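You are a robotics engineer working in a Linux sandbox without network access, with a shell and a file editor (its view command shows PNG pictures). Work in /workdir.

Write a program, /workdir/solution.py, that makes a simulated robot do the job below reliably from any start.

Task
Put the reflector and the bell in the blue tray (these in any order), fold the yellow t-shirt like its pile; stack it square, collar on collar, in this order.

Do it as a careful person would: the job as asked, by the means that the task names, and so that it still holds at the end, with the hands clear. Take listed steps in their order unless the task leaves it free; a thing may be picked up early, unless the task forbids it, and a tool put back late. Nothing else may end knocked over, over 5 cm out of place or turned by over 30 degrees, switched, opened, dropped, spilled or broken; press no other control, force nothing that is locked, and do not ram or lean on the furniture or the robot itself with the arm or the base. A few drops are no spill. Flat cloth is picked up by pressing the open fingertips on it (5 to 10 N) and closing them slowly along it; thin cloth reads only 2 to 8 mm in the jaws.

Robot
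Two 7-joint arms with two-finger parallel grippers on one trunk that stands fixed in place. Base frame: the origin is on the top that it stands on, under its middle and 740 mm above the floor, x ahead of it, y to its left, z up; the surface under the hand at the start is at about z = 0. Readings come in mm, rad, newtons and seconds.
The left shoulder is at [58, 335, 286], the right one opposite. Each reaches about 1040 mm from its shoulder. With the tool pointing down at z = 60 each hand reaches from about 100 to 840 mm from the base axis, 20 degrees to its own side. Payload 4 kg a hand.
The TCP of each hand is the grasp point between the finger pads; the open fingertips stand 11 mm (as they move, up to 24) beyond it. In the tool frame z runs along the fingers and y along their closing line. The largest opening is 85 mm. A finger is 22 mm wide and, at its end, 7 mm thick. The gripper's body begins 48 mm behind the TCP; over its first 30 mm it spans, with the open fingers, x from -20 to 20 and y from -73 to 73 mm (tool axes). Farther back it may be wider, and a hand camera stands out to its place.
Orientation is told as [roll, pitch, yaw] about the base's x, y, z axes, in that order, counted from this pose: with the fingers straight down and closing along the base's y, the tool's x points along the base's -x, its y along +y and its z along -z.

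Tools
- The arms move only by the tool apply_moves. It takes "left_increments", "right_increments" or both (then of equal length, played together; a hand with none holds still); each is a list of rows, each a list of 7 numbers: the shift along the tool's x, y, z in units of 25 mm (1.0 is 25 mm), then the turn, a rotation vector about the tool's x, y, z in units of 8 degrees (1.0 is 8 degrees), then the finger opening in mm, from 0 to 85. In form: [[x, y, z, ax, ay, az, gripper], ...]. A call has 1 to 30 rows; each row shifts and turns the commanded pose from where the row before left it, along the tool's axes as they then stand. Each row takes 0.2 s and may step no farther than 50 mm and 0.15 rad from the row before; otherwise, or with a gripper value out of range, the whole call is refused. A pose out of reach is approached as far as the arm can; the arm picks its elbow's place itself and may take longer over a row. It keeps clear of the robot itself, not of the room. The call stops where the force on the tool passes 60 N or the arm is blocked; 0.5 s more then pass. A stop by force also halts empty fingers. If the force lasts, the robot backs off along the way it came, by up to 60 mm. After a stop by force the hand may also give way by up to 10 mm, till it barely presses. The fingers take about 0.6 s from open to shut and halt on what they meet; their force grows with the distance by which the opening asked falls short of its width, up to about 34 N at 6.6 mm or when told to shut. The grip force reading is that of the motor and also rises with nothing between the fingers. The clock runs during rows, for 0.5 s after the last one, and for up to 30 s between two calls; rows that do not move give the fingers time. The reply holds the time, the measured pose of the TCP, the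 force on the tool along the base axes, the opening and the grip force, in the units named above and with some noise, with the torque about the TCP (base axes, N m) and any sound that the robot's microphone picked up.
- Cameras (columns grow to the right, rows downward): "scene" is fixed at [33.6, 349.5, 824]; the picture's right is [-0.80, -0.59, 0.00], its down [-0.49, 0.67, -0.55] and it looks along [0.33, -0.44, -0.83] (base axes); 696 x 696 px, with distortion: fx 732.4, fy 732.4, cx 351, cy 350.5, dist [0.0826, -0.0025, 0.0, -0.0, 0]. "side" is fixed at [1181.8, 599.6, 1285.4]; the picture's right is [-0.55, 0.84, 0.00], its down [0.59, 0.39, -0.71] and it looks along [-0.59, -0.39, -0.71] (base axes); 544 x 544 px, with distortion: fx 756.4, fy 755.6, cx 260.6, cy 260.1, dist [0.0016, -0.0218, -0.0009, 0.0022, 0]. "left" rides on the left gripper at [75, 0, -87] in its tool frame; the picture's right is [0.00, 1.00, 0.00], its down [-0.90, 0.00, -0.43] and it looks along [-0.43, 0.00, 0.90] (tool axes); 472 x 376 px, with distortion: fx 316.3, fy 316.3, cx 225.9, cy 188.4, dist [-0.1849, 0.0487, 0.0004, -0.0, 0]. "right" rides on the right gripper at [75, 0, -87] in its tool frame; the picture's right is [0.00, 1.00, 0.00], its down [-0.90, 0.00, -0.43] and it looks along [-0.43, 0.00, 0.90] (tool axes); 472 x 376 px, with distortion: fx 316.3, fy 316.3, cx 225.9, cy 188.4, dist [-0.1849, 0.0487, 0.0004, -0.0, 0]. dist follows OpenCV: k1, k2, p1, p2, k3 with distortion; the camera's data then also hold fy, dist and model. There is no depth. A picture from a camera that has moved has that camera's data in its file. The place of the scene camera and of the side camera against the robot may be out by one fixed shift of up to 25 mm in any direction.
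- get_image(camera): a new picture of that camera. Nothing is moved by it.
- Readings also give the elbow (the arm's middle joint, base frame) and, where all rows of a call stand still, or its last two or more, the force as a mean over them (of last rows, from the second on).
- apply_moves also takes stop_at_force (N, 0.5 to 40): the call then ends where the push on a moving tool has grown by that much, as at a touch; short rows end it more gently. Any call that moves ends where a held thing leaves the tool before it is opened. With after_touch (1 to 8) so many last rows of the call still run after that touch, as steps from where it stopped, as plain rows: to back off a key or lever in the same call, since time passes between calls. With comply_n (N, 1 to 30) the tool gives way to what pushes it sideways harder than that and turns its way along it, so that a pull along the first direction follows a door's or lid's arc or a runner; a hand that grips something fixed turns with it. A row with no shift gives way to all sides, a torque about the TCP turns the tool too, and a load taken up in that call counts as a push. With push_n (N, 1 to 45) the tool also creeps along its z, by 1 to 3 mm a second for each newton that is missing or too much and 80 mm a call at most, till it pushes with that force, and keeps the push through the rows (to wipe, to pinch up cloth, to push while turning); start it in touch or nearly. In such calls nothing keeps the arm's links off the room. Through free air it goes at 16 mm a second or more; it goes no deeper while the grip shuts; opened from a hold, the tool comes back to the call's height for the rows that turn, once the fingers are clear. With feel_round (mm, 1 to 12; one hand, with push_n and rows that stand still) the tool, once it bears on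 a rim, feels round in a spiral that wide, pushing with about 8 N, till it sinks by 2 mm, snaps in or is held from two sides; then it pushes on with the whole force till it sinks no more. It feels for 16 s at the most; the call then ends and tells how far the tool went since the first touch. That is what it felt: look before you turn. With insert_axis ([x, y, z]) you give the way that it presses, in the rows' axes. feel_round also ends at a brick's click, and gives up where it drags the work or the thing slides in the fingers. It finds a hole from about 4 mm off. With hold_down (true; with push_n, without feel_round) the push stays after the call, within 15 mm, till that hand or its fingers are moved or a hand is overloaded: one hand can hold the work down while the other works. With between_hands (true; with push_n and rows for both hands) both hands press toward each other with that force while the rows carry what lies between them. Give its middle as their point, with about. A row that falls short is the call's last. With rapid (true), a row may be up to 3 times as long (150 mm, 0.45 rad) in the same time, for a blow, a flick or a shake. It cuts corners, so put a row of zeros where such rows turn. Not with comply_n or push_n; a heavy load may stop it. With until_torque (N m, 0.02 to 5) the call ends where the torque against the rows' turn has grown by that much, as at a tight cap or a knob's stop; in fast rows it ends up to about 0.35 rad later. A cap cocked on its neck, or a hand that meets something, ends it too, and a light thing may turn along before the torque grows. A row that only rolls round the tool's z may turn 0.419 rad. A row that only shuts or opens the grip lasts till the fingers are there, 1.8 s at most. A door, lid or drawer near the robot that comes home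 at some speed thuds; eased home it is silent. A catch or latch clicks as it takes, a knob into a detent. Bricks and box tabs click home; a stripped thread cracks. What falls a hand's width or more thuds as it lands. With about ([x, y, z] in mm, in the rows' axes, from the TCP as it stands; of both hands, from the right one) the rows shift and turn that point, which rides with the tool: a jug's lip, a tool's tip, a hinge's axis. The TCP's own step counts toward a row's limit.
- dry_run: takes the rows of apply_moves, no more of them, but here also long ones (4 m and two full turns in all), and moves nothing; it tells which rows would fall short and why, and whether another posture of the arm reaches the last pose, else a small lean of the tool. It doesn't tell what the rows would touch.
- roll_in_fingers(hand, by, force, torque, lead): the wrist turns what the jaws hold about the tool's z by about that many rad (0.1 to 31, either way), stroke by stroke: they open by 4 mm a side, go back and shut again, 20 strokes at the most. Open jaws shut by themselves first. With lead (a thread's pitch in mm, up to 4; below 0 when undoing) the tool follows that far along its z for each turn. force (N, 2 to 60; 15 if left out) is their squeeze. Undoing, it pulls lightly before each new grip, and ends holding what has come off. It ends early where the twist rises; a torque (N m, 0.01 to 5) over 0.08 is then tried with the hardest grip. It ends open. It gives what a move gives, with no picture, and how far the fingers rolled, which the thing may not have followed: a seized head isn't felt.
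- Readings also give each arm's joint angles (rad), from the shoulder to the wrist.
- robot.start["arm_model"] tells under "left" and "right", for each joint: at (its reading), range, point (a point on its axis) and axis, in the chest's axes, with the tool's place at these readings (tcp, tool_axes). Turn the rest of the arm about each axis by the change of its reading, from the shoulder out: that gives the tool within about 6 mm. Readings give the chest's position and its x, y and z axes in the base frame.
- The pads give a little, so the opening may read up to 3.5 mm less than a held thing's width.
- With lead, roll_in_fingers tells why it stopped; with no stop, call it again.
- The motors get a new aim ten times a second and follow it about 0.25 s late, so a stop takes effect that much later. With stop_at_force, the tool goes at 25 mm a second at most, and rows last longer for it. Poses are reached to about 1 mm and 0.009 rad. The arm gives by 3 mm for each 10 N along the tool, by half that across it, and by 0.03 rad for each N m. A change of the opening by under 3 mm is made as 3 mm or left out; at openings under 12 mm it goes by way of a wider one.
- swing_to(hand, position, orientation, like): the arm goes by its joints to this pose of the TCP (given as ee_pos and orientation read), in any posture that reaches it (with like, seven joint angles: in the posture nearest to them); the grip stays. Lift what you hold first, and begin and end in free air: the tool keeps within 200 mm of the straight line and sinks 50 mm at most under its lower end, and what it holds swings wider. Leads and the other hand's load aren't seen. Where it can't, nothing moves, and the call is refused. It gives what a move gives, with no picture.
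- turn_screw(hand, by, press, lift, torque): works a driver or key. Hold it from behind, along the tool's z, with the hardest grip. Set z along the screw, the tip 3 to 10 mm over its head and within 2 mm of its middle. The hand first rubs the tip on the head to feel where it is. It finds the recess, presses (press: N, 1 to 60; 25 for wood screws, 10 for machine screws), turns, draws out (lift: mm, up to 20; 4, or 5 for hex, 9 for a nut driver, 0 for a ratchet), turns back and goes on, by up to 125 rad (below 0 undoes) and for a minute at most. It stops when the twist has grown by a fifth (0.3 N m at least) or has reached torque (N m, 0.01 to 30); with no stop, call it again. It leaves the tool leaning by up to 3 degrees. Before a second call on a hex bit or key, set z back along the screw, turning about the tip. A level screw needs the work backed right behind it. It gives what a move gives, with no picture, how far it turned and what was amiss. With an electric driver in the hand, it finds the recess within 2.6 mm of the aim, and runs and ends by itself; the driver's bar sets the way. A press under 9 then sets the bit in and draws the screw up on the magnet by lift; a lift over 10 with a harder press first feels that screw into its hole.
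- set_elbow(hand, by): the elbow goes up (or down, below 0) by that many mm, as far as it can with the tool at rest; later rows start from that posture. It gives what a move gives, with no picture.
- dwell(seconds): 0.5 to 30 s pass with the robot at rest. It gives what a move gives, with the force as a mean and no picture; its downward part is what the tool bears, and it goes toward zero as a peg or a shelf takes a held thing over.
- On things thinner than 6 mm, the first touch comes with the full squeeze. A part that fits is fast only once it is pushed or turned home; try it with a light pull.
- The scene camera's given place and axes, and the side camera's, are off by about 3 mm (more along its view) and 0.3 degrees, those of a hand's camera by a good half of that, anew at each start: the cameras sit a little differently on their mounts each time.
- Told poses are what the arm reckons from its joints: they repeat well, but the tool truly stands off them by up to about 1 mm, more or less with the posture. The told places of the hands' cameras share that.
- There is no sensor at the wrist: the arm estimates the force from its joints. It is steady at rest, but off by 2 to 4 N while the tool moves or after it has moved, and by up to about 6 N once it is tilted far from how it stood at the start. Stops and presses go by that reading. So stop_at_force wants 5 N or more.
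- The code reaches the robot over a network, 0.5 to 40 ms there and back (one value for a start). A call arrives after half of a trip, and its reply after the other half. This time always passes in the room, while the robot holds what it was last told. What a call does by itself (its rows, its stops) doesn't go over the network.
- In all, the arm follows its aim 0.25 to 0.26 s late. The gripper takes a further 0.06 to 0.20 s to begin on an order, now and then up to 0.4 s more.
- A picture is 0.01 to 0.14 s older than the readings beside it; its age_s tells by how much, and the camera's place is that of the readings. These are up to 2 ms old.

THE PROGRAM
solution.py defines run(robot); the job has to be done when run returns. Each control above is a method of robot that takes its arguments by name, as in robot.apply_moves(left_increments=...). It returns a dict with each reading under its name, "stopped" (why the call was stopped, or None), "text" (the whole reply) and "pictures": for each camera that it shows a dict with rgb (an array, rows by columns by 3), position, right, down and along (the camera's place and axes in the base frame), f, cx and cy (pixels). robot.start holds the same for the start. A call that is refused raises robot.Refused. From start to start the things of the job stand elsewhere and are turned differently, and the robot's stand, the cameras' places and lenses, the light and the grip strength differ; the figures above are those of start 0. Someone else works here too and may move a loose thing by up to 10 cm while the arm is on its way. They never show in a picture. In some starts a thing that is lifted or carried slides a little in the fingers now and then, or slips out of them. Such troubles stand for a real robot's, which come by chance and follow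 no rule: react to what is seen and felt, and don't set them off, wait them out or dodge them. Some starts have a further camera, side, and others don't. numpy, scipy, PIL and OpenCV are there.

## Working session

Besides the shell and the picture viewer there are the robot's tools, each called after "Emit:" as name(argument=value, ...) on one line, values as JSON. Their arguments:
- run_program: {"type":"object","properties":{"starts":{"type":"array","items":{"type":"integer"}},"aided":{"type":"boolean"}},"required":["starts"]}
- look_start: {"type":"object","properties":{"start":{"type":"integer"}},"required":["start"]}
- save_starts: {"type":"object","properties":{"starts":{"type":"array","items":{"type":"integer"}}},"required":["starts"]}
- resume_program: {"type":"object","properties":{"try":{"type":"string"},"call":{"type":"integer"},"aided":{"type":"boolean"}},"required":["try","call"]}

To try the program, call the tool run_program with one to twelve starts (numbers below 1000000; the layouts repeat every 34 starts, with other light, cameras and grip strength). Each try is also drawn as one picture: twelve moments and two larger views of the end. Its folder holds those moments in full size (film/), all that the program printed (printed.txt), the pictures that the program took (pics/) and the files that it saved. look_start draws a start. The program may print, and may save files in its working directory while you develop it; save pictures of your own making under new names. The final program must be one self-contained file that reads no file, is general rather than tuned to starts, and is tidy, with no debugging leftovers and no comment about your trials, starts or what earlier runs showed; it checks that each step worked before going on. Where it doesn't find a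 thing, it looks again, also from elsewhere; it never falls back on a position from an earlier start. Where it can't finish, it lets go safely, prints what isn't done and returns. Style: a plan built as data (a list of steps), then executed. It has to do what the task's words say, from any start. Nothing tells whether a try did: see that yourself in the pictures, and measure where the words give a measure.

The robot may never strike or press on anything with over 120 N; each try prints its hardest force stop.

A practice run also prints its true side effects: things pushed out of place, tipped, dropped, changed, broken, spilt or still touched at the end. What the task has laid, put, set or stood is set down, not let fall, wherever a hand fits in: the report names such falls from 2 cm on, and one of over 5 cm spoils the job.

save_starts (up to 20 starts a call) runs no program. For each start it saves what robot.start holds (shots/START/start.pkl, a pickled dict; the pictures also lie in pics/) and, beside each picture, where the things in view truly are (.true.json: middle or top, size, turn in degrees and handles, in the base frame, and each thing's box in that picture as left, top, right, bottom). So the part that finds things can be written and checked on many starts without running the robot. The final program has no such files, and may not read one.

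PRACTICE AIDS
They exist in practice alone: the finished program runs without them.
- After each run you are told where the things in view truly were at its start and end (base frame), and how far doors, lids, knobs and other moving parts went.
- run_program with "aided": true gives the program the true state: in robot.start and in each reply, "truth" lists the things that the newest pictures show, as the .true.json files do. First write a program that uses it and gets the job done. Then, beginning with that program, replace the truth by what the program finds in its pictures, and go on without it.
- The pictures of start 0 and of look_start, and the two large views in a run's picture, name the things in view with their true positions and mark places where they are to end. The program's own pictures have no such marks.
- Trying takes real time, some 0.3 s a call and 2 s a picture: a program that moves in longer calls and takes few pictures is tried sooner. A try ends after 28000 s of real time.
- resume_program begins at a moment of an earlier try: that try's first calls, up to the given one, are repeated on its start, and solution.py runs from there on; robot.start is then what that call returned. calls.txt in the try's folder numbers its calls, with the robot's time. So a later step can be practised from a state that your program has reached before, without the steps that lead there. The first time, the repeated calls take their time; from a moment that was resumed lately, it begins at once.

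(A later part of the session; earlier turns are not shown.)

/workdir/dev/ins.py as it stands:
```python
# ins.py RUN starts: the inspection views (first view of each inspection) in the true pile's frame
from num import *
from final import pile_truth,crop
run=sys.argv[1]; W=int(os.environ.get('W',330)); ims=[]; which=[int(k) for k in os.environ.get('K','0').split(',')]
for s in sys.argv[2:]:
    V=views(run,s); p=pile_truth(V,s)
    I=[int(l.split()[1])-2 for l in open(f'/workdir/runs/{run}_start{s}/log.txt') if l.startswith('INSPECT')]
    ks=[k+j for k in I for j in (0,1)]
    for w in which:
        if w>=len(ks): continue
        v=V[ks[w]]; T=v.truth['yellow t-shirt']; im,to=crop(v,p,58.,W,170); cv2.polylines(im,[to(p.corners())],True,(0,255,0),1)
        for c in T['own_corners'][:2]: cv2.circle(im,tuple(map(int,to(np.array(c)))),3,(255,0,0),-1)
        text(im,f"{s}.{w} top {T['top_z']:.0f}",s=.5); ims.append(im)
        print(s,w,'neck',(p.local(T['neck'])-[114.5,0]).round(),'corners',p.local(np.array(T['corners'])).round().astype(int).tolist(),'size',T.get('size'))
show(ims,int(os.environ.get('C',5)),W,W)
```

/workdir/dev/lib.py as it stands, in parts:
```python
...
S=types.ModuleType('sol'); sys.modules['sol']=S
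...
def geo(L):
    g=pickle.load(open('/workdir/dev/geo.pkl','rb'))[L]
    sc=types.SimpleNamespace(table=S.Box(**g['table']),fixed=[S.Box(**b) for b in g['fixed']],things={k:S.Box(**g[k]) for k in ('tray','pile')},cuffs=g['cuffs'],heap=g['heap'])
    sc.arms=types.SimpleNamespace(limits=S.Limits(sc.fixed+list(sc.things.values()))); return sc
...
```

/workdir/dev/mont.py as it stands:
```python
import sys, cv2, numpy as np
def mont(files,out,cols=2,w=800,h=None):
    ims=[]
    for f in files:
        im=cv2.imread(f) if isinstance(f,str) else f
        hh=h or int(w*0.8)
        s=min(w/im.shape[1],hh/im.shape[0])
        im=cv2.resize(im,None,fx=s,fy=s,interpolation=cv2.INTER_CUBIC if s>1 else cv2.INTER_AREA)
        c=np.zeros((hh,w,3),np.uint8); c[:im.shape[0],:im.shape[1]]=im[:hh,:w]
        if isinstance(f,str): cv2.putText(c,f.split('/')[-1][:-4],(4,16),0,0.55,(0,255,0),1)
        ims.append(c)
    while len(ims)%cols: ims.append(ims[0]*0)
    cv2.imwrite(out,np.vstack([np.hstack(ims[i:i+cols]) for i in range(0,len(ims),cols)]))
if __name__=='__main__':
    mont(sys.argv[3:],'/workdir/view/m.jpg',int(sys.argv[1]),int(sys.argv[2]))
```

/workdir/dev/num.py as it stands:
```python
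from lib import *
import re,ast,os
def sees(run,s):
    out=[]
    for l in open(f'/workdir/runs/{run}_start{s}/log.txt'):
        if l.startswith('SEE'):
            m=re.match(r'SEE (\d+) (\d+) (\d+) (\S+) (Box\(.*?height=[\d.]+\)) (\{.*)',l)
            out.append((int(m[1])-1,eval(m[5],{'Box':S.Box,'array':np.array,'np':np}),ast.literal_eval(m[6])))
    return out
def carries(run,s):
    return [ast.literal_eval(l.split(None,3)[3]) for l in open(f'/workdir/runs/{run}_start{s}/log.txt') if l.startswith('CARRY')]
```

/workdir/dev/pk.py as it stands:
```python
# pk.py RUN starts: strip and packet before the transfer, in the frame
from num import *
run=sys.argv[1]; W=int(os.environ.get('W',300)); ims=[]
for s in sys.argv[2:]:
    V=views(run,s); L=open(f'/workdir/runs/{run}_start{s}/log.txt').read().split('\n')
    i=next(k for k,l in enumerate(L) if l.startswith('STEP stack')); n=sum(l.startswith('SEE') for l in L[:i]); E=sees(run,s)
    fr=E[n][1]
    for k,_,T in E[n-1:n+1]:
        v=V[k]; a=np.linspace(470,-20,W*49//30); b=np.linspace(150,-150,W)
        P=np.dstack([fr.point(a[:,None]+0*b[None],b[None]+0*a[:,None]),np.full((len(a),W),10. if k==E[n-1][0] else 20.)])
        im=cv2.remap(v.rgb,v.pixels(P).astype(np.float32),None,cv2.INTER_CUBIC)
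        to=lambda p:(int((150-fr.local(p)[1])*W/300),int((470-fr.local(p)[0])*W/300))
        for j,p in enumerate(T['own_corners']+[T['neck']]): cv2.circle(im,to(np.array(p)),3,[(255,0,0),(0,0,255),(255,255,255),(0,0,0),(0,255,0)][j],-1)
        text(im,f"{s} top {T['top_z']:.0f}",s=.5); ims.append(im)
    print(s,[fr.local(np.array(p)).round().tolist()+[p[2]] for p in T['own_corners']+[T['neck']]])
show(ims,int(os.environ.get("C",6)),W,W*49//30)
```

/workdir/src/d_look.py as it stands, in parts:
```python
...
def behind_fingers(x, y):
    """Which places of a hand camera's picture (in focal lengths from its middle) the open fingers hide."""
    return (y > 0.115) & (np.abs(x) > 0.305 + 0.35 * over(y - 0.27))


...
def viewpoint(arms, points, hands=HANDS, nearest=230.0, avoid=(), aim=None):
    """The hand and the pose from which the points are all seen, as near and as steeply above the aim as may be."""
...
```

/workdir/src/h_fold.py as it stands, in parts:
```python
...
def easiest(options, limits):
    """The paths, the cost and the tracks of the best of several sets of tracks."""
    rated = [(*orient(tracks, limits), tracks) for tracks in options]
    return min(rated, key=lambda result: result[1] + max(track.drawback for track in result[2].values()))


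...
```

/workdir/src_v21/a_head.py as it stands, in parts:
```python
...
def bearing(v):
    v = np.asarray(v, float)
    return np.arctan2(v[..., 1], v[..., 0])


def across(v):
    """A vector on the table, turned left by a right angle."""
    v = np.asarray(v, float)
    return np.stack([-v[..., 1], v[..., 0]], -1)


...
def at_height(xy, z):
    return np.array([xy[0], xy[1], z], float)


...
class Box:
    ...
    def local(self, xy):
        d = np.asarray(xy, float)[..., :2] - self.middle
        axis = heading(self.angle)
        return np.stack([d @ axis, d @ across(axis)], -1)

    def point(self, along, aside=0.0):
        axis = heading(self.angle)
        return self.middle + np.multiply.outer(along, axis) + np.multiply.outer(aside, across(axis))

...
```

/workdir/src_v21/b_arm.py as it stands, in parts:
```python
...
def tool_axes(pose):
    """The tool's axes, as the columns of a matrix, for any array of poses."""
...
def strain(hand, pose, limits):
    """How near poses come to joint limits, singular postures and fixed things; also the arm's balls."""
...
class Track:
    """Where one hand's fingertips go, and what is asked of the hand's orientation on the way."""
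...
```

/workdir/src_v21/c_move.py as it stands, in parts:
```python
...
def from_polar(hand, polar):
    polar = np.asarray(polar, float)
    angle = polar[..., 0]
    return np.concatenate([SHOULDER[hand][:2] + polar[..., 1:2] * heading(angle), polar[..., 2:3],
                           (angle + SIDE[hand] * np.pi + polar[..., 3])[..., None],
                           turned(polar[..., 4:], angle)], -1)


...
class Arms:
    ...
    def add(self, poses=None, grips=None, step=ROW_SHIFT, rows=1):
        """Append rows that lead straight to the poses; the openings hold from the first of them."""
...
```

```bash
cd /workdir/dev; export OMP_NUM_THREADS=1; cat > tv.py <<'P'
from lib import *
import itertools
for L in range(34):
    sc=geo(L); pile=sc.things['pile']; sc.arms.pose={h:S.from_polar(h,[0,400,330,0,0,0]) for h in S.HANDS}
    half=np.array([pile.length,pile.width])/2
    patch=pile.point(*np.transpose(list(itertools.product(np.linspace(-1.25,1.25,6),repeat=2))*half)); pts=np.column_stack([patch,np.full(36,42.)]); o=[]
    for sg in (1,-1):
        h,pose,cam=S.viewpoint(sc.arms,pts,nearest=380,aim=S.at_height(pile.point(*(sg*half)),42))
        loc=(pts-cam)@S.tool_axes(pose)@S.CAMERA_AXES; x,y=loc[:,0]/loc[:,2],loc[:,1]/loc[:,2]
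        hid=(abs(x)>.72)|(abs(y)>.58)|S.behind_fingers(x,y)
        o.append((h[0],pile.local(cam).round().tolist(),round(cam[2]),int(hid.sum()),round(float(S.strain(h,pose,sc.arms.limits)[0]),1)))
    c=[]
    for place,shift in (((-96,0),(-16,0)),((5,0),(16,0)),((50,52),(0,18)),((50,-52),(0,-18))):
        points=np.array([S.at_height(pile.point(*xy),48) for xy in (place,np.add(place,shift))])
        tr=S.Track(points,pile.angle+S.bearing(S.across(shift)),30,1e3,np.array([0,0.]),rolls=0.)
        c.append(round(float(S.easiest([{h:tr} for h in S.HANDS],sc.arms.limits)[1]),1))
    print(L,pile.middle.round(),o,c)
P
python3 tv.py
```

```text
0 [279. 481.] [('r', [-38.0, 135.0], 484, 0, 0.0), ('l', [-181.0, -129.0], 461, 0, 0.0)] [0.2, 0.7, 0.6, 0.2]
1 [349. 355.] [('r', [110.0, 74.0], 482, 0, 0.0), ('l', [-191.0, -55.0], 391, 0, 0.0)] [0.0, 0.2, 0.0, 0.7]
2 [197. 544.] [('r', [-49.0, 161.0], 414, 0, 0.0), ('l', [-185.0, -120.0], 461, 0, 0.0)] [0.2, 0.7, 1.4, 0.2]
3 [236.  90.] [('l', [66.0, 182.0], 443, 0, 0.1), ('l', [-108.0, -157.0], 414, 0, 0.0)] [0.1, 0.1, 0.0, 0.0]
4 [227. 522.] [('r', [14.0, 216.0], 484, 0, 0.0), ('l', [-207.0, -54.0], 443, 0, 0.0)] [0.2, 0.7, 1.4, 0.3]
5 [352. 497.] [('r', [120.0, 102.0], 414, 0, 0.0), ('l', [-150.0, -95.0], 461, 0, 0.0)] [0.0, 0.2, 1.6, 0.7]
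6 [281.  48.] [('l', [71.0, 131.0], 461, 0, 0.0), ('l', [-105.0, -49.0], 414, 0, 0.0)] [0.0, 0.0, 0.0, 0.0]
7 [344. 497.] [('r', [21.0, 182.0], 414, 0, 0.0), ('l', [-134.0, -102.0], 461, 0, 0.0)] [0.0, 0.2, 0.6, 0.2]
8 [266. 411.] [('r', [-2.0, 75.0], 482, 0, 0.0), ('l', [-208.0, -118.0], 443, 0, 0.0)] [0.2, 0.7, 2.5, 0.6]
9 [275. 429.] [('r', [80.0, 171.0], 414, 0, 0.0), ('l', [-205.0, -127.0], 443, 0, 0.0)] [0.2, 0.6, 0.2, 1.5]
10 [390. 555.] [('l', [171.0, -3.0], 484, 0, 0.0), ('l', [-132.0, -106.0], 461, 0, 0.0)] [0.1, 0.1, 0.2, 0.0]
11 [254. -71.] [('l', [115.0, 93.0], 461, 0, 0.0), ('r', [-149.0, -75.0], 461, 0, 0.0)] [0.0, 0.1, 0.0, 0.0]
12 [235.  70.] [('l', [102.0, 180.0], 461, 0, 0.0), ('l', [-151.0, -29.0], 414, 0, 0.0)] [0.0, 0.0, 0.2, 0.0]
13 [165. 528.] [('r', [-62.0, 109.0], 484, 0, 0.0), ('l', [-195.0, -147.0], 443, 0, 0.0)] [0.7, 1.5, 1.4, 0.2]
14 [295. 381.] [('r', [115.0, 73.0], 412, 0, 0.0), ('l', [-209.0, -116.0], 443, 0, 0.0)] [0.2, 0.6, 0.0, 1.4]
15 [185. 550.] [('l', [174.0, 5.0], 414, 1, 0.2), ('l', [-187.0, -158.0], 443, 0, 0.0)] [0.7, 1.6, 0.6, 0.2]
16 [428. 536.] [('r', [118.0, 103.0], 414, 0, 0.0), ('l', [-130.0, -41.0], 461, 0, 0.0)] [0.0, 0.0, 0.3, 0.1]
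17 [353. 479.] [('l', [134.0, -27.0], 414, 1, 0.1), ('l', [-136.0, -98.0], 461, 0, 0.0)] [0.0, 0.2, 0.6, 0.2]
18 [300. 496.] [('r', [61.0, 156.0], 414, 0, 0.0), ('l', [-114.0, -116.0], 461, 0, 0.0)] [0.0, 0.3, 1.0, 0.2]
19 [318. 562.] [('r', [120.0, 102.0], 414, 0, 0.0), ('l', [-141.0, -102.0], 461, 0, 0.0)] [0.0, 0.2, 0.8, 0.2]
20 [138. 572.] [('r', [-62.0, 110.0], 414, 1, 0.0), ('l', [-209.0, -112.0], 443, 0, 0.0)] [0.7, 1.6, 0.6, 0.2]
21 [203. 496.] [('r', [8.0, 211.0], 484, 0, 0.0), ('l', [-207.0, -120.0], 443, 0, 0.0)] [0.2, 0.8, 2.5, 0.6]
22 [291. 619.] [('l', [190.0, -7.0], 414, 0, 0.0), ('l', [-136.0, -64.0], 461, 0, 0.0)] [0.1, 0.2, 0.2, 0.0]
23 [318. 455.] [('r', [94.0, 54.0], 414, 0, 0.0), ('l', [-172.0, -143.0], 461, 0, 0.0)] [0.0, 0.2, 0.9, 1.5]
24 [290. 440.] [('r', [56.0, 71.0], 482, 0, 0.0), ('l', [-211.0, -98.0], 443, 0, 0.0)] [0.2, 0.6, 0.6, 0.7]
25 [383. 434.] [('l', [65.0, 117.0], 414, 0, 0.4), ('l', [-122.0, -70.0], 461, 0, 0.0)] [0.0, 0.2, 0.6, 0.7]
26 [125. 541.] [('r', [64.0, 247.0], 484, 0, 0.0), ('l', [-208.0, -118.0], 443, 0, 0.0)] [0.2, 0.7, 2.5, 0.6]
27 [339. 403.] [('r', [48.0, 26.0], 412, 0, 0.0), ('l', [-183.0, -57.0], 391, 0, 0.0)] [0.0, 0.2, 0.2, 0.7]
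28 [242.  83.] [('l', [124.0, 154.0], 461, 0, 0.0), ('l', [-106.0, -49.0], 414, 0, 0.0)] [0.0, 0.1, 0.2, 0.0]
29 [255. 540.] [('r', [-3.0, 200.0], 414, 0, 0.0), ('l', [-135.0, -81.0], 461, 0, 0.1)] [0.2, 0.7, 0.6, 0.2]
30 [350. 399.] [('r', [61.0, 81.0], 412, 0, 0.0), ('l', [-165.0, -89.0], 461, 0, 0.0)] [0.0, 0.2, 0.2, 0.7]
31 [280. 494.] [('r', [68.0, 118.0], 414, 0, 0.0), ('l', [-181.0, -128.0], 461, 0, 0.0)] [0.2, 0.5, 1.4, 0.7]
32 [331. 210.] [('l', [67.0, 96.0], 414, 0, 0.6), ('l', [-179.0, -132.0], 461, 0, 0.0)] [0.0, 0.1, 0.0, 0.0]
33 [276. 330.] [('r', [78.0, 170.0], 414, 0, 0.0), ('l', [-210.0, -106.0], 443, 0, 0.0)] [0.2, 0.1, 0.0, 0.2]
```

Emit:
run_program(starts=[477,513,480,519,487,524,496,531,500,536,508,525], aided=true)

```text
start 477: the program ran to its end; ended at 366 s after 151 calls; force stops 0; side effects: none; picture: runs/022_start477/film.png
truly, at the start (base frame, mm): reflector middle [384.0, -503.0, 12.0], turned 122.0 degrees; club tray top [444.0, -281.0, 4.0], turned 0.0 degrees; bell middle [561.0, -193.0, 18.0], turned 129.0 degrees; yellow t-shirt middle [393.0, -18.0, 32.0], its own corners (two of the hem, then the upper outer ends) [[470.0, 25.0, 2.0], [408.0, -15.0, 2.0], [311.0, 55.0, 1.0], [477.0, -63.0, 1.0]], the middle of its top edge [304.0, -31.0, 2.0], 21% lying open; blue tray middle [444.0, -281.0, 18.0], turned 0.0 degrees
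truly, at the end (base frame, mm): reflector middle [444.0, -244.0, 16.0], turned 90.0 degrees; club tray top [444.0, -281.0, 4.0], turned 0.0 degrees; bell middle [444.0, -312.0, 22.0], turned 90.0 degrees; yellow t-shirt middle [359.0, 347.0, 55.0], its own corners (two of the hem, then the upper outer ends) [[302.0, 301.0, 45.0], [320.0, 362.0, 43.0], [291.0, 339.0, 53.0], [316.0, 345.0, 49.0]], the middle of its top edge [216.0, 351.0, 34.0], 29% lying open; folded yellow t-shirt middle [345.0, 354.0, 31.0], turned 87.0 degrees; blue tray middle [444.0, -281.0, 18.0], turned 0.0 degrees; folded yellow t-shirt middle [347.0, 365.0, 10.0], turned 85.0 degrees
SETBACK put_in_tray the move ended early: stopped in row 8 (right hand): the held thing left the tool; the commanded pose is now the measured one
[2.4, 4.5] [4.5, 4.5] [4.5, 0.0] LOST [3.8, 3.1] [2.1, 4.9] [6.3, 5.9] [8.4, 6.6] | neck,chest,juts [1.0, 26.0] [8.0, 8.0] [22.0, 5.0, 19.0, 15.0] top 81.0 | neck,chest,juts [1.0, 26.0] [4.0, 9.0] [21.0, 13.0, 19.0, 15.0] top 78.0 | neck,chest,juts [9.0, 30.0] [12.0, 9.0] [28.0, 12.0, 17.0, 16.0] top 77.0 | neck,chest,juts [9.0, 5.0] [12.0, -3.0] [25.0, 12.0, 11.0, 15.0] top 83.0 SETBACK square_up the shirt does not lie square on the pile
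Stopped, as the shirt does not lie square on the pile. Not done: have the shirt lie square on its pile

start 513: the program ran to its end; ended at 302 s after 124 calls; force stops 0; side effects: none; picture: runs/022_start513/film.png
truly, at the start (base frame, mm): reflector middle [436.0, -385.0, 12.0], turned 92.0 degrees; club tray top [215.0, -585.0, 4.0], turned 90.0 degrees; bell middle [392.0, -583.0, 18.0], turned -4.0 degrees; yellow t-shirt middle [265.0, -232.0, 32.0], its own corners (two of the hem, then the upper outer ends) [[351.0, -254.0, 2.0], [278.0, -240.0, 2.0], [256.0, -123.0, 1.0], [295.0, -323.0, 1.0]], the middle of its top edge [191.0, -180.0, 2.0], 21% lying open; blue tray middle [215.0, -585.0, 18.0], turned 90.0 degrees; folded yellow t-shirt middle [221.0, 85.0, 31.0], turned 84.0 degrees; folded yellow t-shirt middle [224.0, 98.0, 10.0], turned 81.0 degrees
truly, at the end (base frame, mm): reflector middle [254.0, -586.0, 16.0], turned -179.0 degrees; club tray top [215.0, -585.0, 4.0], turned 90.0 degrees; bell middle [181.0, -586.0, 22.0], turned -8.0 degrees; yellow t-shirt middle [228.0, 80.0, 56.0], its own corners (two of the hem, then the upper outer ends) [[184.0, 51.0, 46.0], [147.0, 106.0, 48.0], [165.0, 68.0, 53.0], [179.0, 127.0, 54.0]], the middle of its top edge [96.0, 106.0, 32.0], 29% lying open
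[2.8, 2.1] [2.8, 2.1] [2.1, 2.4] [3.5, 2.4] [2.4, 1.8] [5.9, 8.4] | neck,chest,juts [15.0, -3.0] [18.0, -0.0] [20.0, 6.0, 6.0, 7.0] top 84.0 | neck,chest,juts [13.0, 1.0] [15.0, 2.0] [20.0, 6.0, 3.0, 7.0] top 84.0 | neck,chest,juts [15.0, -3.0] [16.0, 1.0] [20.0, 6.0, 6.0, 8.0] top 82.0 The job is done.

start 480: the program ran to its end; ended at 304 s after 124 calls; force stops 0; side effects: none; picture: runs/022_start480/film.png
truly, at the start (base frame, mm): reflector middle [348.0, -14.0, 12.0], turned -123.0 degrees; club tray top [215.0, -185.0, 4.0], turned 90.0 degrees; bell middle [376.0, -150.0, 18.0], turned 2.0 degrees; yellow t-shirt middle [354.0, 156.0, 32.0], its own corners (two of the hem, then the upper outer ends) [[437.0, 185.0, 2.0], [369.0, 156.0, 2.0], [285.0, 240.0, 1.0], [429.0, 96.0, 1.0]], the middle of its top edge [263.0, 157.0, 2.0], 21% lying open; blue tray middle [215.0, -185.0, 18.0], turned 90.0 degrees
truly, at the end (base frame, mm): reflector middle [177.0, -185.0, 16.0], turned -179.0 degrees; club tray top [215.0, -185.0, 4.0], turned 90.0 degrees; bell middle [259.0, -187.0, 22.0], turned -6.0 degrees; yellow t-shirt middle [214.0, 527.0, 54.0], its own corners (two of the hem, then the upper outer ends) [[115.0, 486.0, 47.0], [122.0, 600.0, 44.0], [186.0, 486.0, 62.0], [169.0, 557.0, 48.0]], the middle of its top edge [103.0, 519.0, 42.0], 28% lying open; folded yellow t-shirt middle [220.0, 515.0, 31.0], turned 95.0 degrees; blue tray middle [215.0, -185.0, 18.0], turned 90.0 degrees
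[2.8, 2.5] [5.9, 5.6] [2.5, 1.9] [2.5, 2.8] [3.1, 4.7] [7.8, 7.1] | neck,chest,juts [3.0, -10.0] [6.0, 4.0] [17.0, 5.0, -0.0, 20.0] top 80.0 | neck,chest,juts [5.0, -11.0] [5.0, 2.0] [17.0, -2.0, -0.0, 21.0] top 79.0 | neck,chest,juts [6.0, -8.0] [8.0, 3.0] [17.0, 5.0, -0.0, 20.0] top 78.0 The job is done.

start 519: the program ran to its end; ended at 294 s after 122 calls; force stops 0; side effects: none; picture: runs/022_start519/film.png
truly, at the start (base frame, mm): reflector middle [422.0, -267.0, 12.0], turned 2.0 degrees; club tray top [265.0, -235.0, 4.0], turned 90.0 degrees; bell middle [326.0, -420.0, 18.0], turned 28.0 degrees; yellow t-shirt middle [294.0, 82.0, 32.0], its own corners (two of the hem, then the upper outer ends) [[382.0, 88.0, 2.0], [309.0, 78.0, 2.0], [251.0, 182.0, 1.0], [351.0, 5.0, 1.0]], the middle of its top edge [207.0, 107.0, 2.0], 22% lying open; blue tray middle [265.0, -235.0, 18.0], turned 90.0 degrees
truly, at the end (base frame, mm): reflector middle [226.0, -238.0, 16.0], turned 0.0 degrees; club tray top [265.0, -235.0, 4.0], turned 90.0 degrees; bell middle [311.0, -237.0, 22.0], turned 2.0 degrees; yellow t-shirt middle [270.0, 437.0, 54.0], its own corners (two of the hem, then the upper outer ends) [[186.0, 390.0, 43.0], [185.0, 479.0, 46.0], [240.0, 382.0, 61.0], [235.0, 459.0, 48.0]], the middle of its top edge [150.0, 395.0, 37.0], 30% lying open; folded yellow t-shirt middle [266.0, 430.0, 31.0], turned 107.0 degrees; folded yellow t-shirt middle [264.0, 433.0, 10.0], turned 104.0 degrees; blue tray middle [265.0, -235.0, 18.0], turned 90.0 degrees
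[3.0, 2.2] [4.4, 1.9] [4.1, 3.0] [3.0, 4.4] [4.4, 3.7] [7.0, 7.0] | neck,chest,juts [-1.0, -4.0] [1.0, 4.0] [12.0, 10.0, 0.0, 14.0] top 78.0 | neck,chest,juts [5.0, -4.0] [8.0, 6.0] [18.0, 10.0, -0.0, 15.0] top 78.0 | neck,chest,juts [3.0, -1.0] [2.0, 6.0] [17.0, 9.0, -0.0, 13.0] top 76.0 The job is done.

start 487: the program ran to its end; ended at 303 s after 129 calls; force stops 0; side effects: none; picture: runs/022_start487/film.png
truly, at the start (base frame, mm): reflector middle [711.0, -310.0, 12.0], turned -25.0 degrees; club tray top [680.0, -453.0, 4.0], turned 34.0 degrees; bell middle [789.0, -356.0, 18.0], turned 86.0 degrees; yellow t-shirt middle [463.0, -279.0, 32.0], its own corners (two of the hem, then the upper outer ends) [[539.0, -234.0, 2.0], [478.0, -276.0, 2.0], [380.0, -209.0, 1.0], [549.0, -323.0, 1.0]], the middle of its top edge [375.0, -296.0, 2.0], 21% lying open; blue tray middle [680.0, -453.0, 18.0], turned 34.0 degrees; folded yellow t-shirt middle [251.0, -72.0, 31.0], turned 136.0 degrees; folded yellow t-shirt middle [245.0, -65.0, 10.0], turned 133.0 degrees
truly, at the end (base frame, mm): reflector middle [658.0, -423.0, 16.0], turned 35.0 degrees; club tray top [680.0, -453.0, 4.0], turned 35.0 degrees; bell middle [700.0, -480.0, 22.0], turned 101.0 degrees; yellow t-shirt middle [249.0, -72.0, 55.0], its own corners (two of the hem, then the upper outer ends) [[236.0, -154.0, 55.0], [136.0, -98.0, 49.0], [212.0, -122.0, 54.0], [202.0, -69.0, 47.0]], the middle of its top edge [155.0, -150.0, 31.0], 29% lying open; blue tray middle [680.0, -453.0, 18.0], turned 35.0 degrees
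[3.1, 3.9] [2.3, 2.0] [3.1, 2.3] [2.7, 2.3] [2.3, 2.3] [7.4, 9.0] | neck,chest,juts [7.0, -3.0] [8.0, 2.0] [10.0, 6.0, 2.0, 21.0] top 80.0 | neck,chest,juts [7.0, -3.0] [9.0, 2.0] [10.0, 6.0, 0.0, 21.0] top 79.0 | neck,chest,juts [15.0, -4.0] [17.0, 3.0] [18.0, 6.0, 1.0, 22.0] top 77.0 SETBACK square_up the shirt does not lie square on the pile
Stopped, as the shirt does not lie square on the pile. Not done: have the shirt lie square on its pile

start 524: the program ran to its end; ended at 295 s after 120 calls; force stops 0; side effects: none; picture: runs/022_start524/film.png
truly, at the start (base frame, mm): reflector middle [413.0, -133.0, 12.0], turned 10.0 degrees; club tray top [315.0, -335.0, 4.0], turned 90.0 degrees; bell middle [407.0, -455.0, 18.0], turned -19.0 degrees; yellow t-shirt middle [456.0, 58.0, 32.0], its own corners (two of the hem, then the upper outer ends) [[535.0, 97.0, 2.0], [471.0, 60.0, 2.0], [378.0, 134.0, 1.0], [537.0, 8.0, 1.0]], the middle of its top edge [366.0, 49.0, 2.0], 21% lying open; blue tray middle [315.0, -335.0, 18.0], turned 90.0 degrees
truly, at the end (base frame, mm): reflector middle [277.0, -338.0, 16.0], turned 0.0 degrees; club tray top [315.0, -335.0, 4.0], turned 90.0 degrees; bell middle [356.0, -335.0, 22.0], turned 16.0 degrees; yellow t-shirt middle [300.0, 379.0, 54.0], its own corners (two of the hem, then the upper outer ends) [[260.0, 356.0, 43.0], [225.0, 405.0, 47.0], [241.0, 327.0, 50.0], [265.0, 367.0, 52.0]], the middle of its top edge [171.0, 337.0, 29.0], 30% lying open; folded yellow t-shirt middle [292.0, 375.0, 31.0], turned 104.0 degrees; blue tray middle [315.0, -335.0, 18.0], turned 90.0 degrees; folded yellow t-shirt middle [290.0, 377.0, 10.0], turned 101.0 degrees
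[2.7, 3.2] [2.7, 1.9] [2.4, 1.9] [1.9, 2.7] [1.9, 2.4] [6.8, 7.6] | neck,chest,juts [1.0, 11.0] [5.0, 8.0] [20.0, 14.0, -0.0, 6.0] top 76.0 | neck,chest,juts [8.0, 12.0] [15.0, 10.0] [21.0, 14.0, -1.0, 5.0] top 75.0 | neck,chest,juts [6.0, 10.0] [8.0, 13.0] [20.0, 14.0, -1.0, 6.0] top 73.0 The job is done.

start 496: the program ran to its end; ended at 317 s after 132 calls; force stops 0; side effects: none; picture: runs/022_start496/film.png
truly, at the start (base frame, mm): reflector middle [321.0, -139.0, 12.0], turned -86.0 degrees; club tray top [165.0, -135.0, 4.0], turned 90.0 degrees; bell middle [336.0, -285.0, 18.0], turned 7.0 degrees; yellow t-shirt middle [278.0, 177.0, 32.0], its own corners (two of the hem, then the upper outer ends) [[363.0, 153.0, 2.0], [290.0, 168.0, 2.0], [271.0, 286.0, 1.0], [305.0, 85.0, 1.0]], the middle of its top edge [205.0, 230.0, 2.0], 21% lying open
truly, at the end (base frame, mm): reflector middle [127.0, -135.0, 16.0], turned 0.0 degrees; club tray top [165.0, -135.0, 4.0], turned 90.0 degrees; bell middle [210.0, -135.0, 22.0], turned -2.0 degrees; yellow t-shirt middle [132.0, 582.0, 53.0], its own corners (two of the hem, then the upper outer ends) [[67.0, 604.0, 44.0], [99.0, 653.0, 46.0], [56.0, 595.0, 56.0], [112.0, 637.0, 51.0]], the middle of its top edge [11.0, 617.0, 16.0], 30% lying open
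[2.4, 5.9] [3.5, 3.2] [4.3, 5.7] [4.1, 1.9] [1.9, 4.3] [7.6, 8.1] | neck,chest,juts [21.0, 24.0] [32.0, 14.0] [19.0, 5.0, 7.0, 13.0] top 85.0 | neck,chest,juts [16.0, 17.0] [13.0, 16.0] [18.0, 10.0, 8.0, 8.0] top 79.0 | neck,chest,juts [21.0, 20.0] [22.0, 16.0] [28.0, 6.0, 14.0, 6.0] top 77.0 | neck,chest,juts [22.0, -6.0] [27.0, 4.0] [29.0, 7.0, 9.0, 14.0] top 82.0 SETBACK square_up the shirt does not lie square on the pile
Stopped, as the shirt does not lie square on the pile. Not done: have the shirt lie square on its pile

start 531: the program ran to its end; ended at 329 s after 130 calls; force stops 0; side effects: none; picture: runs/022_start531/film.png
truly, at the start (base frame, mm): reflector middle [351.0, -92.0, 12.0], turned 105.0 degrees; club tray top [215.0, -185.0, 4.0], turned 90.0 degrees; bell middle [432.0, -230.0, 18.0], turned 26.0 degrees; yellow t-shirt middle [271.0, 105.0, 32.0], its own corners (two of the hem, then the upper outer ends) [[358.0, 90.0, 2.0], [284.0, 97.0, 2.0], [253.0, 212.0, 1.0], [308.0, 17.0, 1.0]], the middle of its top edge [193.0, 150.0, 2.0], 21% lying open; blue tray middle [215.0, -185.0, 18.0], turned 90.0 degrees
truly, at the end (base frame, mm): reflector middle [182.0, -184.0, 16.0], turned 179.0 degrees; club tray top [215.0, -185.0, 4.0], turned 90.0 degrees; bell middle [260.0, -186.0, 22.0], turned -3.0 degrees; yellow t-shirt middle [191.0, 500.0, 55.0], its own corners (two of the hem, then the upper outer ends) [[104.0, 471.0, 53.0], [132.0, 558.0, 43.0], [122.0, 470.0, 64.0], [150.0, 522.0, 52.0]], the middle of its top edge [74.0, 493.0, 32.0], 29% lying open; blue tray middle [215.0, -185.0, 18.0], turned 90.0 degrees
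[2.8, 3.8] [3.5, 2.8] [4.5, 2.4] [2.8, 4.9] [2.1, 6.6] [6.6, 7.3] | neck,chest,juts [13.0, -7.0] [18.0, 1.0] [16.0, 5.0, -2.0, 21.0] top 78.0 | neck,chest,juts [18.0, -3.0] [26.0, -0.0] [19.0, 5.0, -2.0, 21.0] top 77.0 | neck,chest,juts [17.0, -3.0] [24.0, 0.0] [19.0, 5.0, -0.0, 21.0] top 76.0 The job is done.

start 500: the program ran to its end; ended at 357 s after 146 calls; force stops 0; side effects: none; picture: runs/022_start500/film.png
truly, at the start (base frame, mm): reflector middle [445.0, -173.0, 12.0], turned -47.0 degrees; club tray top [299.0, -207.0, 4.0], turned -157.0 degrees; bell middle [332.0, -14.0, 18.0], turned 18.0 degrees; yellow t-shirt middle [287.0, 139.0, 32.0], its own corners (two of the hem, then the upper outer ends) [[370.0, 111.0, 2.0], [298.0, 130.0, 2.0], [285.0, 248.0, 1.0], [309.0, 46.0, 1.0]], the middle of its top edge [216.0, 196.0, 2.0], 21% lying open; blue tray middle [299.0, -207.0, 18.0], turned -157.0 degrees
truly, at the end (base frame, mm): reflector middle [284.0, -175.0, 16.0], turned -67.0 degrees; club tray top [299.0, -207.0, 4.0], turned -157.0 degrees; bell middle [317.0, -244.0, 22.0], turned -28.0 degrees; yellow t-shirt middle [287.0, 435.0, 55.0], its own corners (two of the hem, then the upper outer ends) [[186.0, 370.0, 43.0], [198.0, 463.0, 54.0], [260.0, 447.0, 55.0], [271.0, 498.0, 59.0]], the middle of its top edge [168.0, 450.0, 42.0], 27% lying open; folded yellow t-shirt middle [283.0, 437.0, 31.0], turned 82.0 degrees; blue tray middle [299.0, -207.0, 18.0], turned -157.0 degrees; folded yellow t-shirt middle [286.0, 451.0, 10.0], turned 80.0 degrees
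SETBACK put_in_tray the reflector is not in the fingers
[2.9, 2.3] [2.3, 2.3] [3.6, 2.0] [2.9, 2.3] [3.6, 4.8] [6.4, 6.8] | neck,chest,juts [-3.0, -18.0] [-3.0, -11.0] [10.0, 9.0, 10.0, 15.0] top 84.0 | neck,chest,juts [-4.0, -17.0] [-4.0, -9.0] [10.0, 10.0, 10.0, 15.0] top 81.0 | neck,chest,juts [-0.0, -17.0] [3.0, -13.0] [12.0, 9.0, 10.0, 15.0] top 82.0 | neck,chest,juts [0.0, 8.0] [2.0, -4.0] [15.0, 9.0, 20.0, 14.0] top 81.0 The job is done.

start 536: the program ran to its end; ended at 325 s after 125 calls; force stops 0; side effects: none; picture: runs/022_start536/film.png
truly, at the start (base frame, mm): reflector middle [325.0, -130.0, 12.0], turned 116.0 degrees; club tray top [165.0, -135.0, 4.0], turned 90.0 degrees; bell middle [259.0, -271.0, 18.0], turned 70.0 degrees; yellow t-shirt middle [279.0, 207.0, 32.0], its own corners (two of the hem, then the upper outer ends) [[361.0, 238.0, 2.0], [294.0, 207.0, 2.0], [208.0, 289.0, 1.0], [356.0, 149.0, 1.0]], the middle of its top edge [188.0, 205.0, 2.0], 21% lying open; blue tray middle [165.0, -135.0, 18.0], turned 90.0 degrees
truly, at the end (base frame, mm): reflector middle [126.0, -136.0, 16.0], turned 180.0 degrees; club tray top [165.0, -135.0, 4.0], turned 90.0 degrees; bell middle [207.0, -135.0, 22.0], turned 0.0 degrees; yellow t-shirt middle [139.0, 538.0, 56.0], its own corners (two of the hem, then the upper outer ends) [[105.0, 474.0, 46.0], [39.0, 584.0, 48.0], [96.0, 489.0, 58.0], [99.0, 529.0, 50.0]], the middle of its top edge [39.0, 507.0, 43.0], 27% lying open
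[4.4, 2.0] [4.4, 2.0] [2.0, 2.8] [5.2, 4.0] [5.2, 2.0] [8.4, 8.0] | neck,chest,juts [-11.0, 24.0] [-5.0, 9.0] [-7.0, 7.0, 17.0, 19.0] top 92.0 | neck,chest,juts [1.0, 30.0] [5.0, 10.0] [-9.0, 4.0, 17.0, 19.0] top 84.0 | neck,chest,juts [5.0, 2.0] [-3.0, 10.0] [-8.0, 8.0, 17.0, 19.0] top 82.0 The job is done.

start 508: the program ran to its end; ended at 346 s after 142 calls; force stops 0; side effects: none; picture: runs/022_start508/film.png
truly, at the start (base frame, mm): reflector middle [380.0, -439.0, 12.0], turned 178.0 degrees; club tray top [215.0, -485.0, 4.0], turned 90.0 degrees; bell middle [382.0, -571.0, 18.0], turned -122.0 degrees; yellow t-shirt middle [256.0, -143.0, 32.0], its own corners (two of the hem, then the upper outer ends) [[343.0, -135.0, 2.0], [270.0, -147.0, 2.0], [210.0, -44.0, 1.0], [314.0, -219.0, 1.0]], the middle of its top edge [168.0, -120.0, 2.0], 21% lying open; blue tray middle [215.0, -485.0, 18.0], turned 90.0 degrees; folded yellow t-shirt middle [321.0, 206.0, 31.0], turned 89.0 degrees
truly, at the end (base frame, mm): reflector middle [177.0, -485.0, 16.0], turned 179.0 degrees; club tray top [215.0, -485.0, 4.0], turned 90.0 degrees; bell middle [247.0, -486.0, 22.0], turned -177.0 degrees; yellow t-shirt middle [319.0, 213.0, 55.0], its own corners (two of the hem, then the upper outer ends) [[216.0, 182.0, 43.0], [224.0, 269.0, 47.0], [285.0, 203.0, 51.0], [303.0, 252.0, 52.0]], the middle of its top edge [207.0, 208.0, 48.0], 27% lying open; folded yellow t-shirt middle [321.0, 206.0, 31.0], turned 89.0 degrees; folded yellow t-shirt middle [322.0, 217.0, 10.0], turned 86.0 degrees
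[2.9, 2.4] [2.9, 2.9] [2.4, 2.0] [2.4, 2.9] [2.9, 6.8] [7.3, 7.9] | neck,chest,juts [-8.0, 30.0] [-4.0, 9.0] [8.0, 3.0, 10.0, 1.0] top 77.0 | neck,chest,juts [-9.0, 31.0] [-7.0, 11.0] [8.0, 3.0, 10.0, -1.0] top 77.0 | neck,chest,juts [-2.0, 32.0] [-1.0, 11.0] [10.0, 3.0, 8.0, 1.0] top 79.0 | neck,chest,juts [1.0, 2.0] [1.0, 1.0] [12.0, 3.0, -4.0, 11.0] top 85.0 The job is done.

start 525: the program ran to its end; ended at 323 s after 134 calls; force stops 0; side effects: none; picture: runs/022_start525/film.png
truly, at the start (base frame, mm): reflector middle [403.0, -10.0, 12.0], turned 180.0 degrees; club tray top [215.0, -185.0, 4.0], turned 90.0 degrees; bell middle [415.0, -177.0, 18.0], turned -65.0 degrees; yellow t-shirt middle [213.0, 173.0, 32.0], its own corners (two of the hem, then the upper outer ends) [[299.0, 156.0, 2.0], [226.0, 165.0, 2.0], [196.0, 281.0, 1.0], [248.0, 84.0, 1.0]], the middle of its top edge [135.0, 220.0, 2.0], 21% lying open; blue tray middle [215.0, -185.0, 18.0], turned 90.0 degrees
truly, at the end (base frame, mm): reflector middle [253.0, -188.0, 16.0], turned 180.0 degrees; club tray top [215.0, -185.0, 4.0], turned 90.0 degrees; bell middle [181.0, -186.0, 22.0], turned 0.0 degrees; yellow t-shirt middle [188.0, 561.0, 54.0], its own corners (two of the hem, then the upper outer ends) [[96.0, 591.0, 43.0], [181.0, 646.0, 49.0], [153.0, 590.0, 65.0], [157.0, 605.0, 47.0]], the middle of its top edge [82.0, 617.0, 28.0], 30% lying open; blue tray middle [215.0, -185.0, 18.0], turned 90.0 degrees
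[4.0, 4.8] [4.8, 3.6] [4.0, 1.9] [2.4, 4.3] [3.6, 6.8] [8.4, 7.6] | neck,chest,juts [9.0, -11.0] [13.0, -2.0] [20.0, 9.0, -6.0, 26.0] top 78.0 | neck,chest,juts [17.0, -10.0] [22.0, -3.0] [23.0, 10.0, -6.0, 26.0] top 76.0 | neck,chest,juts [18.0, -10.0] [24.0, -3.0] [23.0, 9.0, -5.0, 26.0] top 76.0 SETBACK square_up the shirt does not lie square on the pile
Stopped, as the shirt does not lie square on the pile. Not done: have the shirt lie square on its pile
```

```bash
cd /workdir/dev; export OMP_NUM_THREADS=1; K=0,1 C=6 W=300 python3 ins.py 022 477 513 480 519 487 524 496 531 500 536 508 525
```

```text
477 0 neck [ 8. 26.] corners [[124, -38], [92, 111], [-105, 82], [-107, -86]] size None
477 1 neck [ 8. 26.] corners [[124, -38], [92, 111], [-105, 82], [-107, -86]] size None
513 0 neck [12. -8.] corners [[112, 91], [-104, 81], [-92, -83], [121, -80]] size None
513 1 neck [12. -8.] corners [[112, 91], [-104, 81], [-92, -83], [121, -80]] size None
480 0 neck [  1. -14.] corners [[91, -108], [108, 82], [-74, 79], [-98, -86]] size None
480 1 neck [  1. -14.] corners [[91, -108], [108, 82], [-74, 79], [-98, -86]] size None
519 0 neck [4. 0.] corners [[98, -85], [105, 84], [-95, 81], [-110, -82]] size None
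519 1 neck [4. 0.] corners [[98, -85], [105, 84], [-95, 81], [-110, -82]] size None
487 0 neck [  4. -13.] corners [[108, 77], [-104, 92], [-93, -89], [94, -115]] size None
487 1 neck [  4. -13.] corners [[108, 77], [-104, 92], [-93, -89], [94, -115]] size None
524 0 neck [11.  8.] corners [[111, -97], [111, 86], [-112, 83], [-109, -79]] size None
524 1 neck [11.  8.] corners [[111, -97], [111, 86], [-112, 83], [-109, -79]] size None
496 0 neck [15. 11.] corners [[120, 90], [-80, 94], [-106, -74], [108, -86]] size None
496 1 neck [15. 11.] corners [[120, 90], [-80, 94], [-106, -74], [108, -86]] size None
531 0 neck [ 4. -1.] corners [[106, -99], [114, 85], [-79, 87], [-99, -79]] size None
531 1 neck [ 4. -1.] corners [[106, -99], [114, 85], [-79, 87], [-99, -79]] size None
500 0 neck [ -4. -22.] corners [[76, 105], [-88, 73], [-83, -86], [125, -73]] size None
500 1 neck [ -4. -22.] corners [[76, 105], [-88, 73], [-83, -86], [125, -73]] size None
536 0 neck [-33.  -4.] corners [[69, -86], [76, 83], [-115, 87], [-120, -70]] size None
536 1 neck [-33.  -4.] corners [[69, -86], [76, 83], [-115, 87], [-120, -70]] size None
508 0 neck [-8. 24.] corners [[91, -96], [90, 99], [-92, 78], [-99, -83]] size None
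508 1 neck [-8. 24.] corners [[91, -96], [90, 99], [-92, 78], [-99, -83]] size None
525 0 neck [  8. -12.] corners [[113, 83], [-85, 84], [-110, -82], [102, -100]] size None
525 1 neck [  8. -12.] corners [[113, 83], [-85, 84], [-110, -82], [102, -100]] size None
```

View /workdir/view/m.jpg

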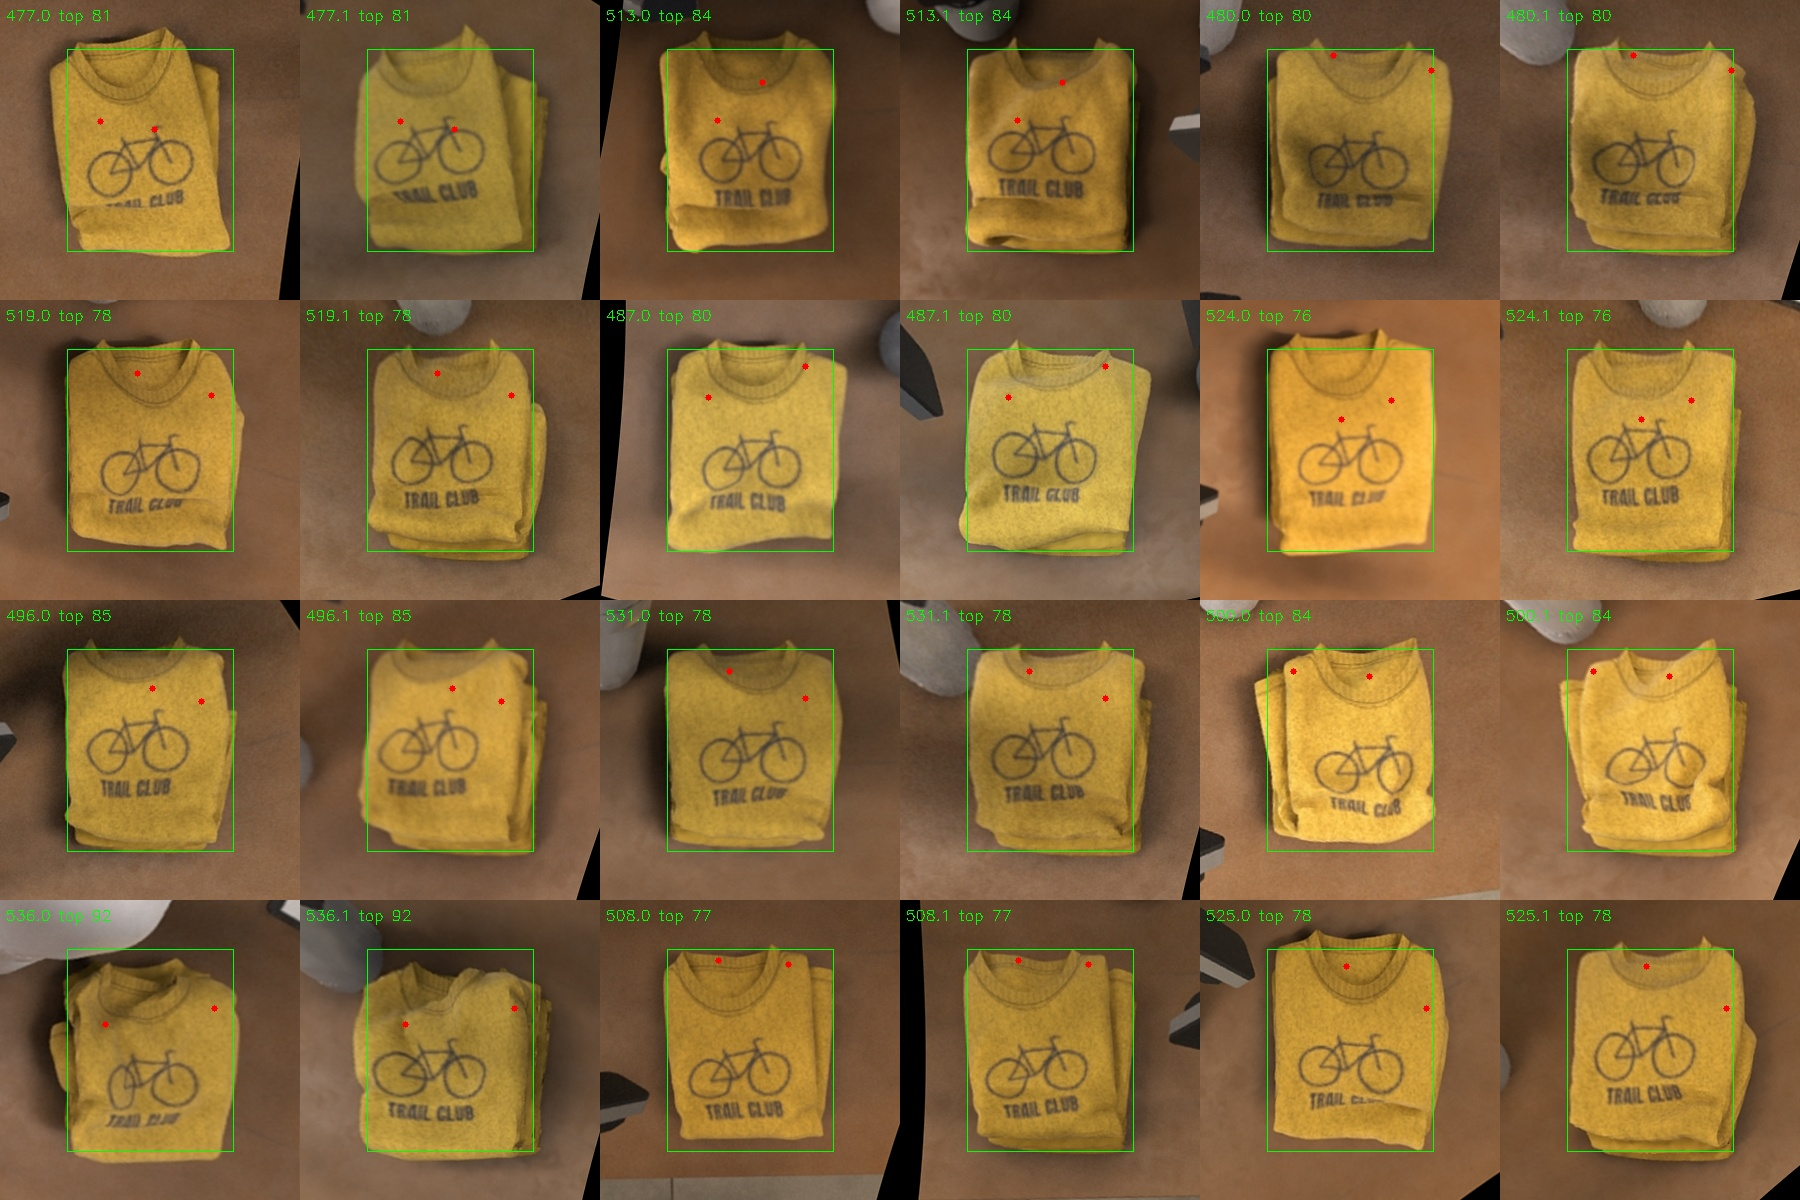

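```bash
cd /workdir/dev; export OMP_NUM_THREADS=1; C=8 W=230 python3 pk.py 022 477 513 480 519 487 524 496 531 500 536 508 525; python3 hf.py 022 477 513 480 519 487 524 496 531 500 536 508 525
```

```text
477 [[371.0, 4.0, 44.0], [364.0, 23.0, 17.0], [350.0, -3.0, 9.0], [330.0, 7.0, 22.0], [432.0, 3.0, 2.0]]
513 [[344.0, -4.0, 35.0], [305.0, 15.0, 56.0], [330.0, -14.0, 9.0], [330.0, 43.0, 22.0], [397.0, 13.0, -29.0]]
480 [[322.0, -6.0, 52.0], [360.0, 11.0, 43.0], [312.0, -46.0, 9.0], [331.0, 44.0, 15.0], [420.0, -10.0, 2.0]]
519 [[340.0, 1.0, 68.0], [374.0, 14.0, 18.0], [328.0, -28.0, 14.0], [317.0, 31.0, 12.0], [422.0, -2.0, 2.0]]
487 [[353.0, -35.0, 37.0], [311.0, -10.0, 60.0], [324.0, -21.0, 14.0], [316.0, 33.0, 18.0], [409.0, 11.0, 2.0]]
524 [[363.0, 0.0, 35.0], [363.0, 7.0, 26.0], [334.0, -37.0, 12.0], [328.0, 7.0, 17.0], [431.0, -1.0, 2.0]]
496 [[334.0, -13.0, 72.0], [337.0, 8.0, 54.0], [354.0, -30.0, 11.0], [340.0, 42.0, 17.0], [364.0, -6.0, -70.0]]
531 [[293.0, -1.0, 56.0], [365.0, 18.0, 49.0], [343.0, -27.0, 11.0], [319.0, 33.0, 15.0], [420.0, -3.0, 0.0]]
500 [[367.0, -3.0, 62.0], [355.0, 26.0, 67.0], [332.0, 17.0, 10.0], [337.0, 67.0, 13.0], [427.0, 8.0, 2.0]]
536 [[335.0, 5.0, 75.0], [311.0, 9.0, 66.0], [341.0, -29.0, 15.0], [345.0, 23.0, 23.0], [380.0, -0.0, -58.0]]
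508 [[330.0, -4.0, 53.0], [362.0, 6.0, 60.0], [339.0, -10.0, 18.0], [327.0, 41.0, 12.0], [421.0, -7.0, 2.0]]
525 [[304.0, 1.0, 60.0], [345.0, 18.0, 56.0], [336.0, -5.0, 10.0], [341.0, 9.0, 22.0], [422.0, -11.0, -5.0]]
477 hem x 174 edge 432 neck 432 2.0 -> 432 2.0 end0 440 mirror 184 fold 203 end 440 widths 158 170 gap -1
513 hem x 121 edge 380 neck 399 -33.0 -> 397 -29.0 end0 410 mirror 167 fold 192 end 403 widths 146 182 gap -7
480 hem x 97 edge 415 neck 426 -10.0 -> 420 2.0 end0 437 mirror 182 fold 210 end 421 widths 171 174 gap -21
519 hem x 134 edge 427 neck 431 1.0 -> 422 2.0 end0 434 mirror 180 fold 207 end 422 widths 164 180 gap -8
487 hem x 153 edge 653 neck 415 2.0 -> 409 2.0 end0 427 mirror 172 fold 198 end 419 widths 143 184 gap -40
524 hem x 181 edge 432 neck 431 2.0 -> 431 2.0 end0 438 mirror 182 fold 197 end 429 widths 157 172 gap -4
496 hem x 97 edge 356 neck 366 -70.0 -> 364 -70.0 end0 381 mirror 167 fold 200 end 380 widths 154 174 gap -17
531 hem x 93 edge 417 neck 425 -10.0 -> 420 0.0 end0 429 mirror 173 fold 202 end 420 widths 160 174 gap -6
500 hem x 82 edge 422 neck 432 -2.0 -> 427 2.0 end0 435 mirror 180 fold 218 end 437 widths 161 168 gap -16
536 hem x 91 edge 364 neck 382 -57.0 -> 380 -58.0 end0 396 mirror 167 fold 210 end 396 widths 155 176 gap -23
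508 hem x 67 edge 464 neck 429 2.0 -> 421 2.0 end0 440 mirror 185 fold 224 end 432 widths 160 166 gap -7
525 hem x 96 edge 407 neck 425 -17.0 -> 422 -5.0 end0 425 mirror 169 fold 204 end 421 widths 160 174 gap -5
```

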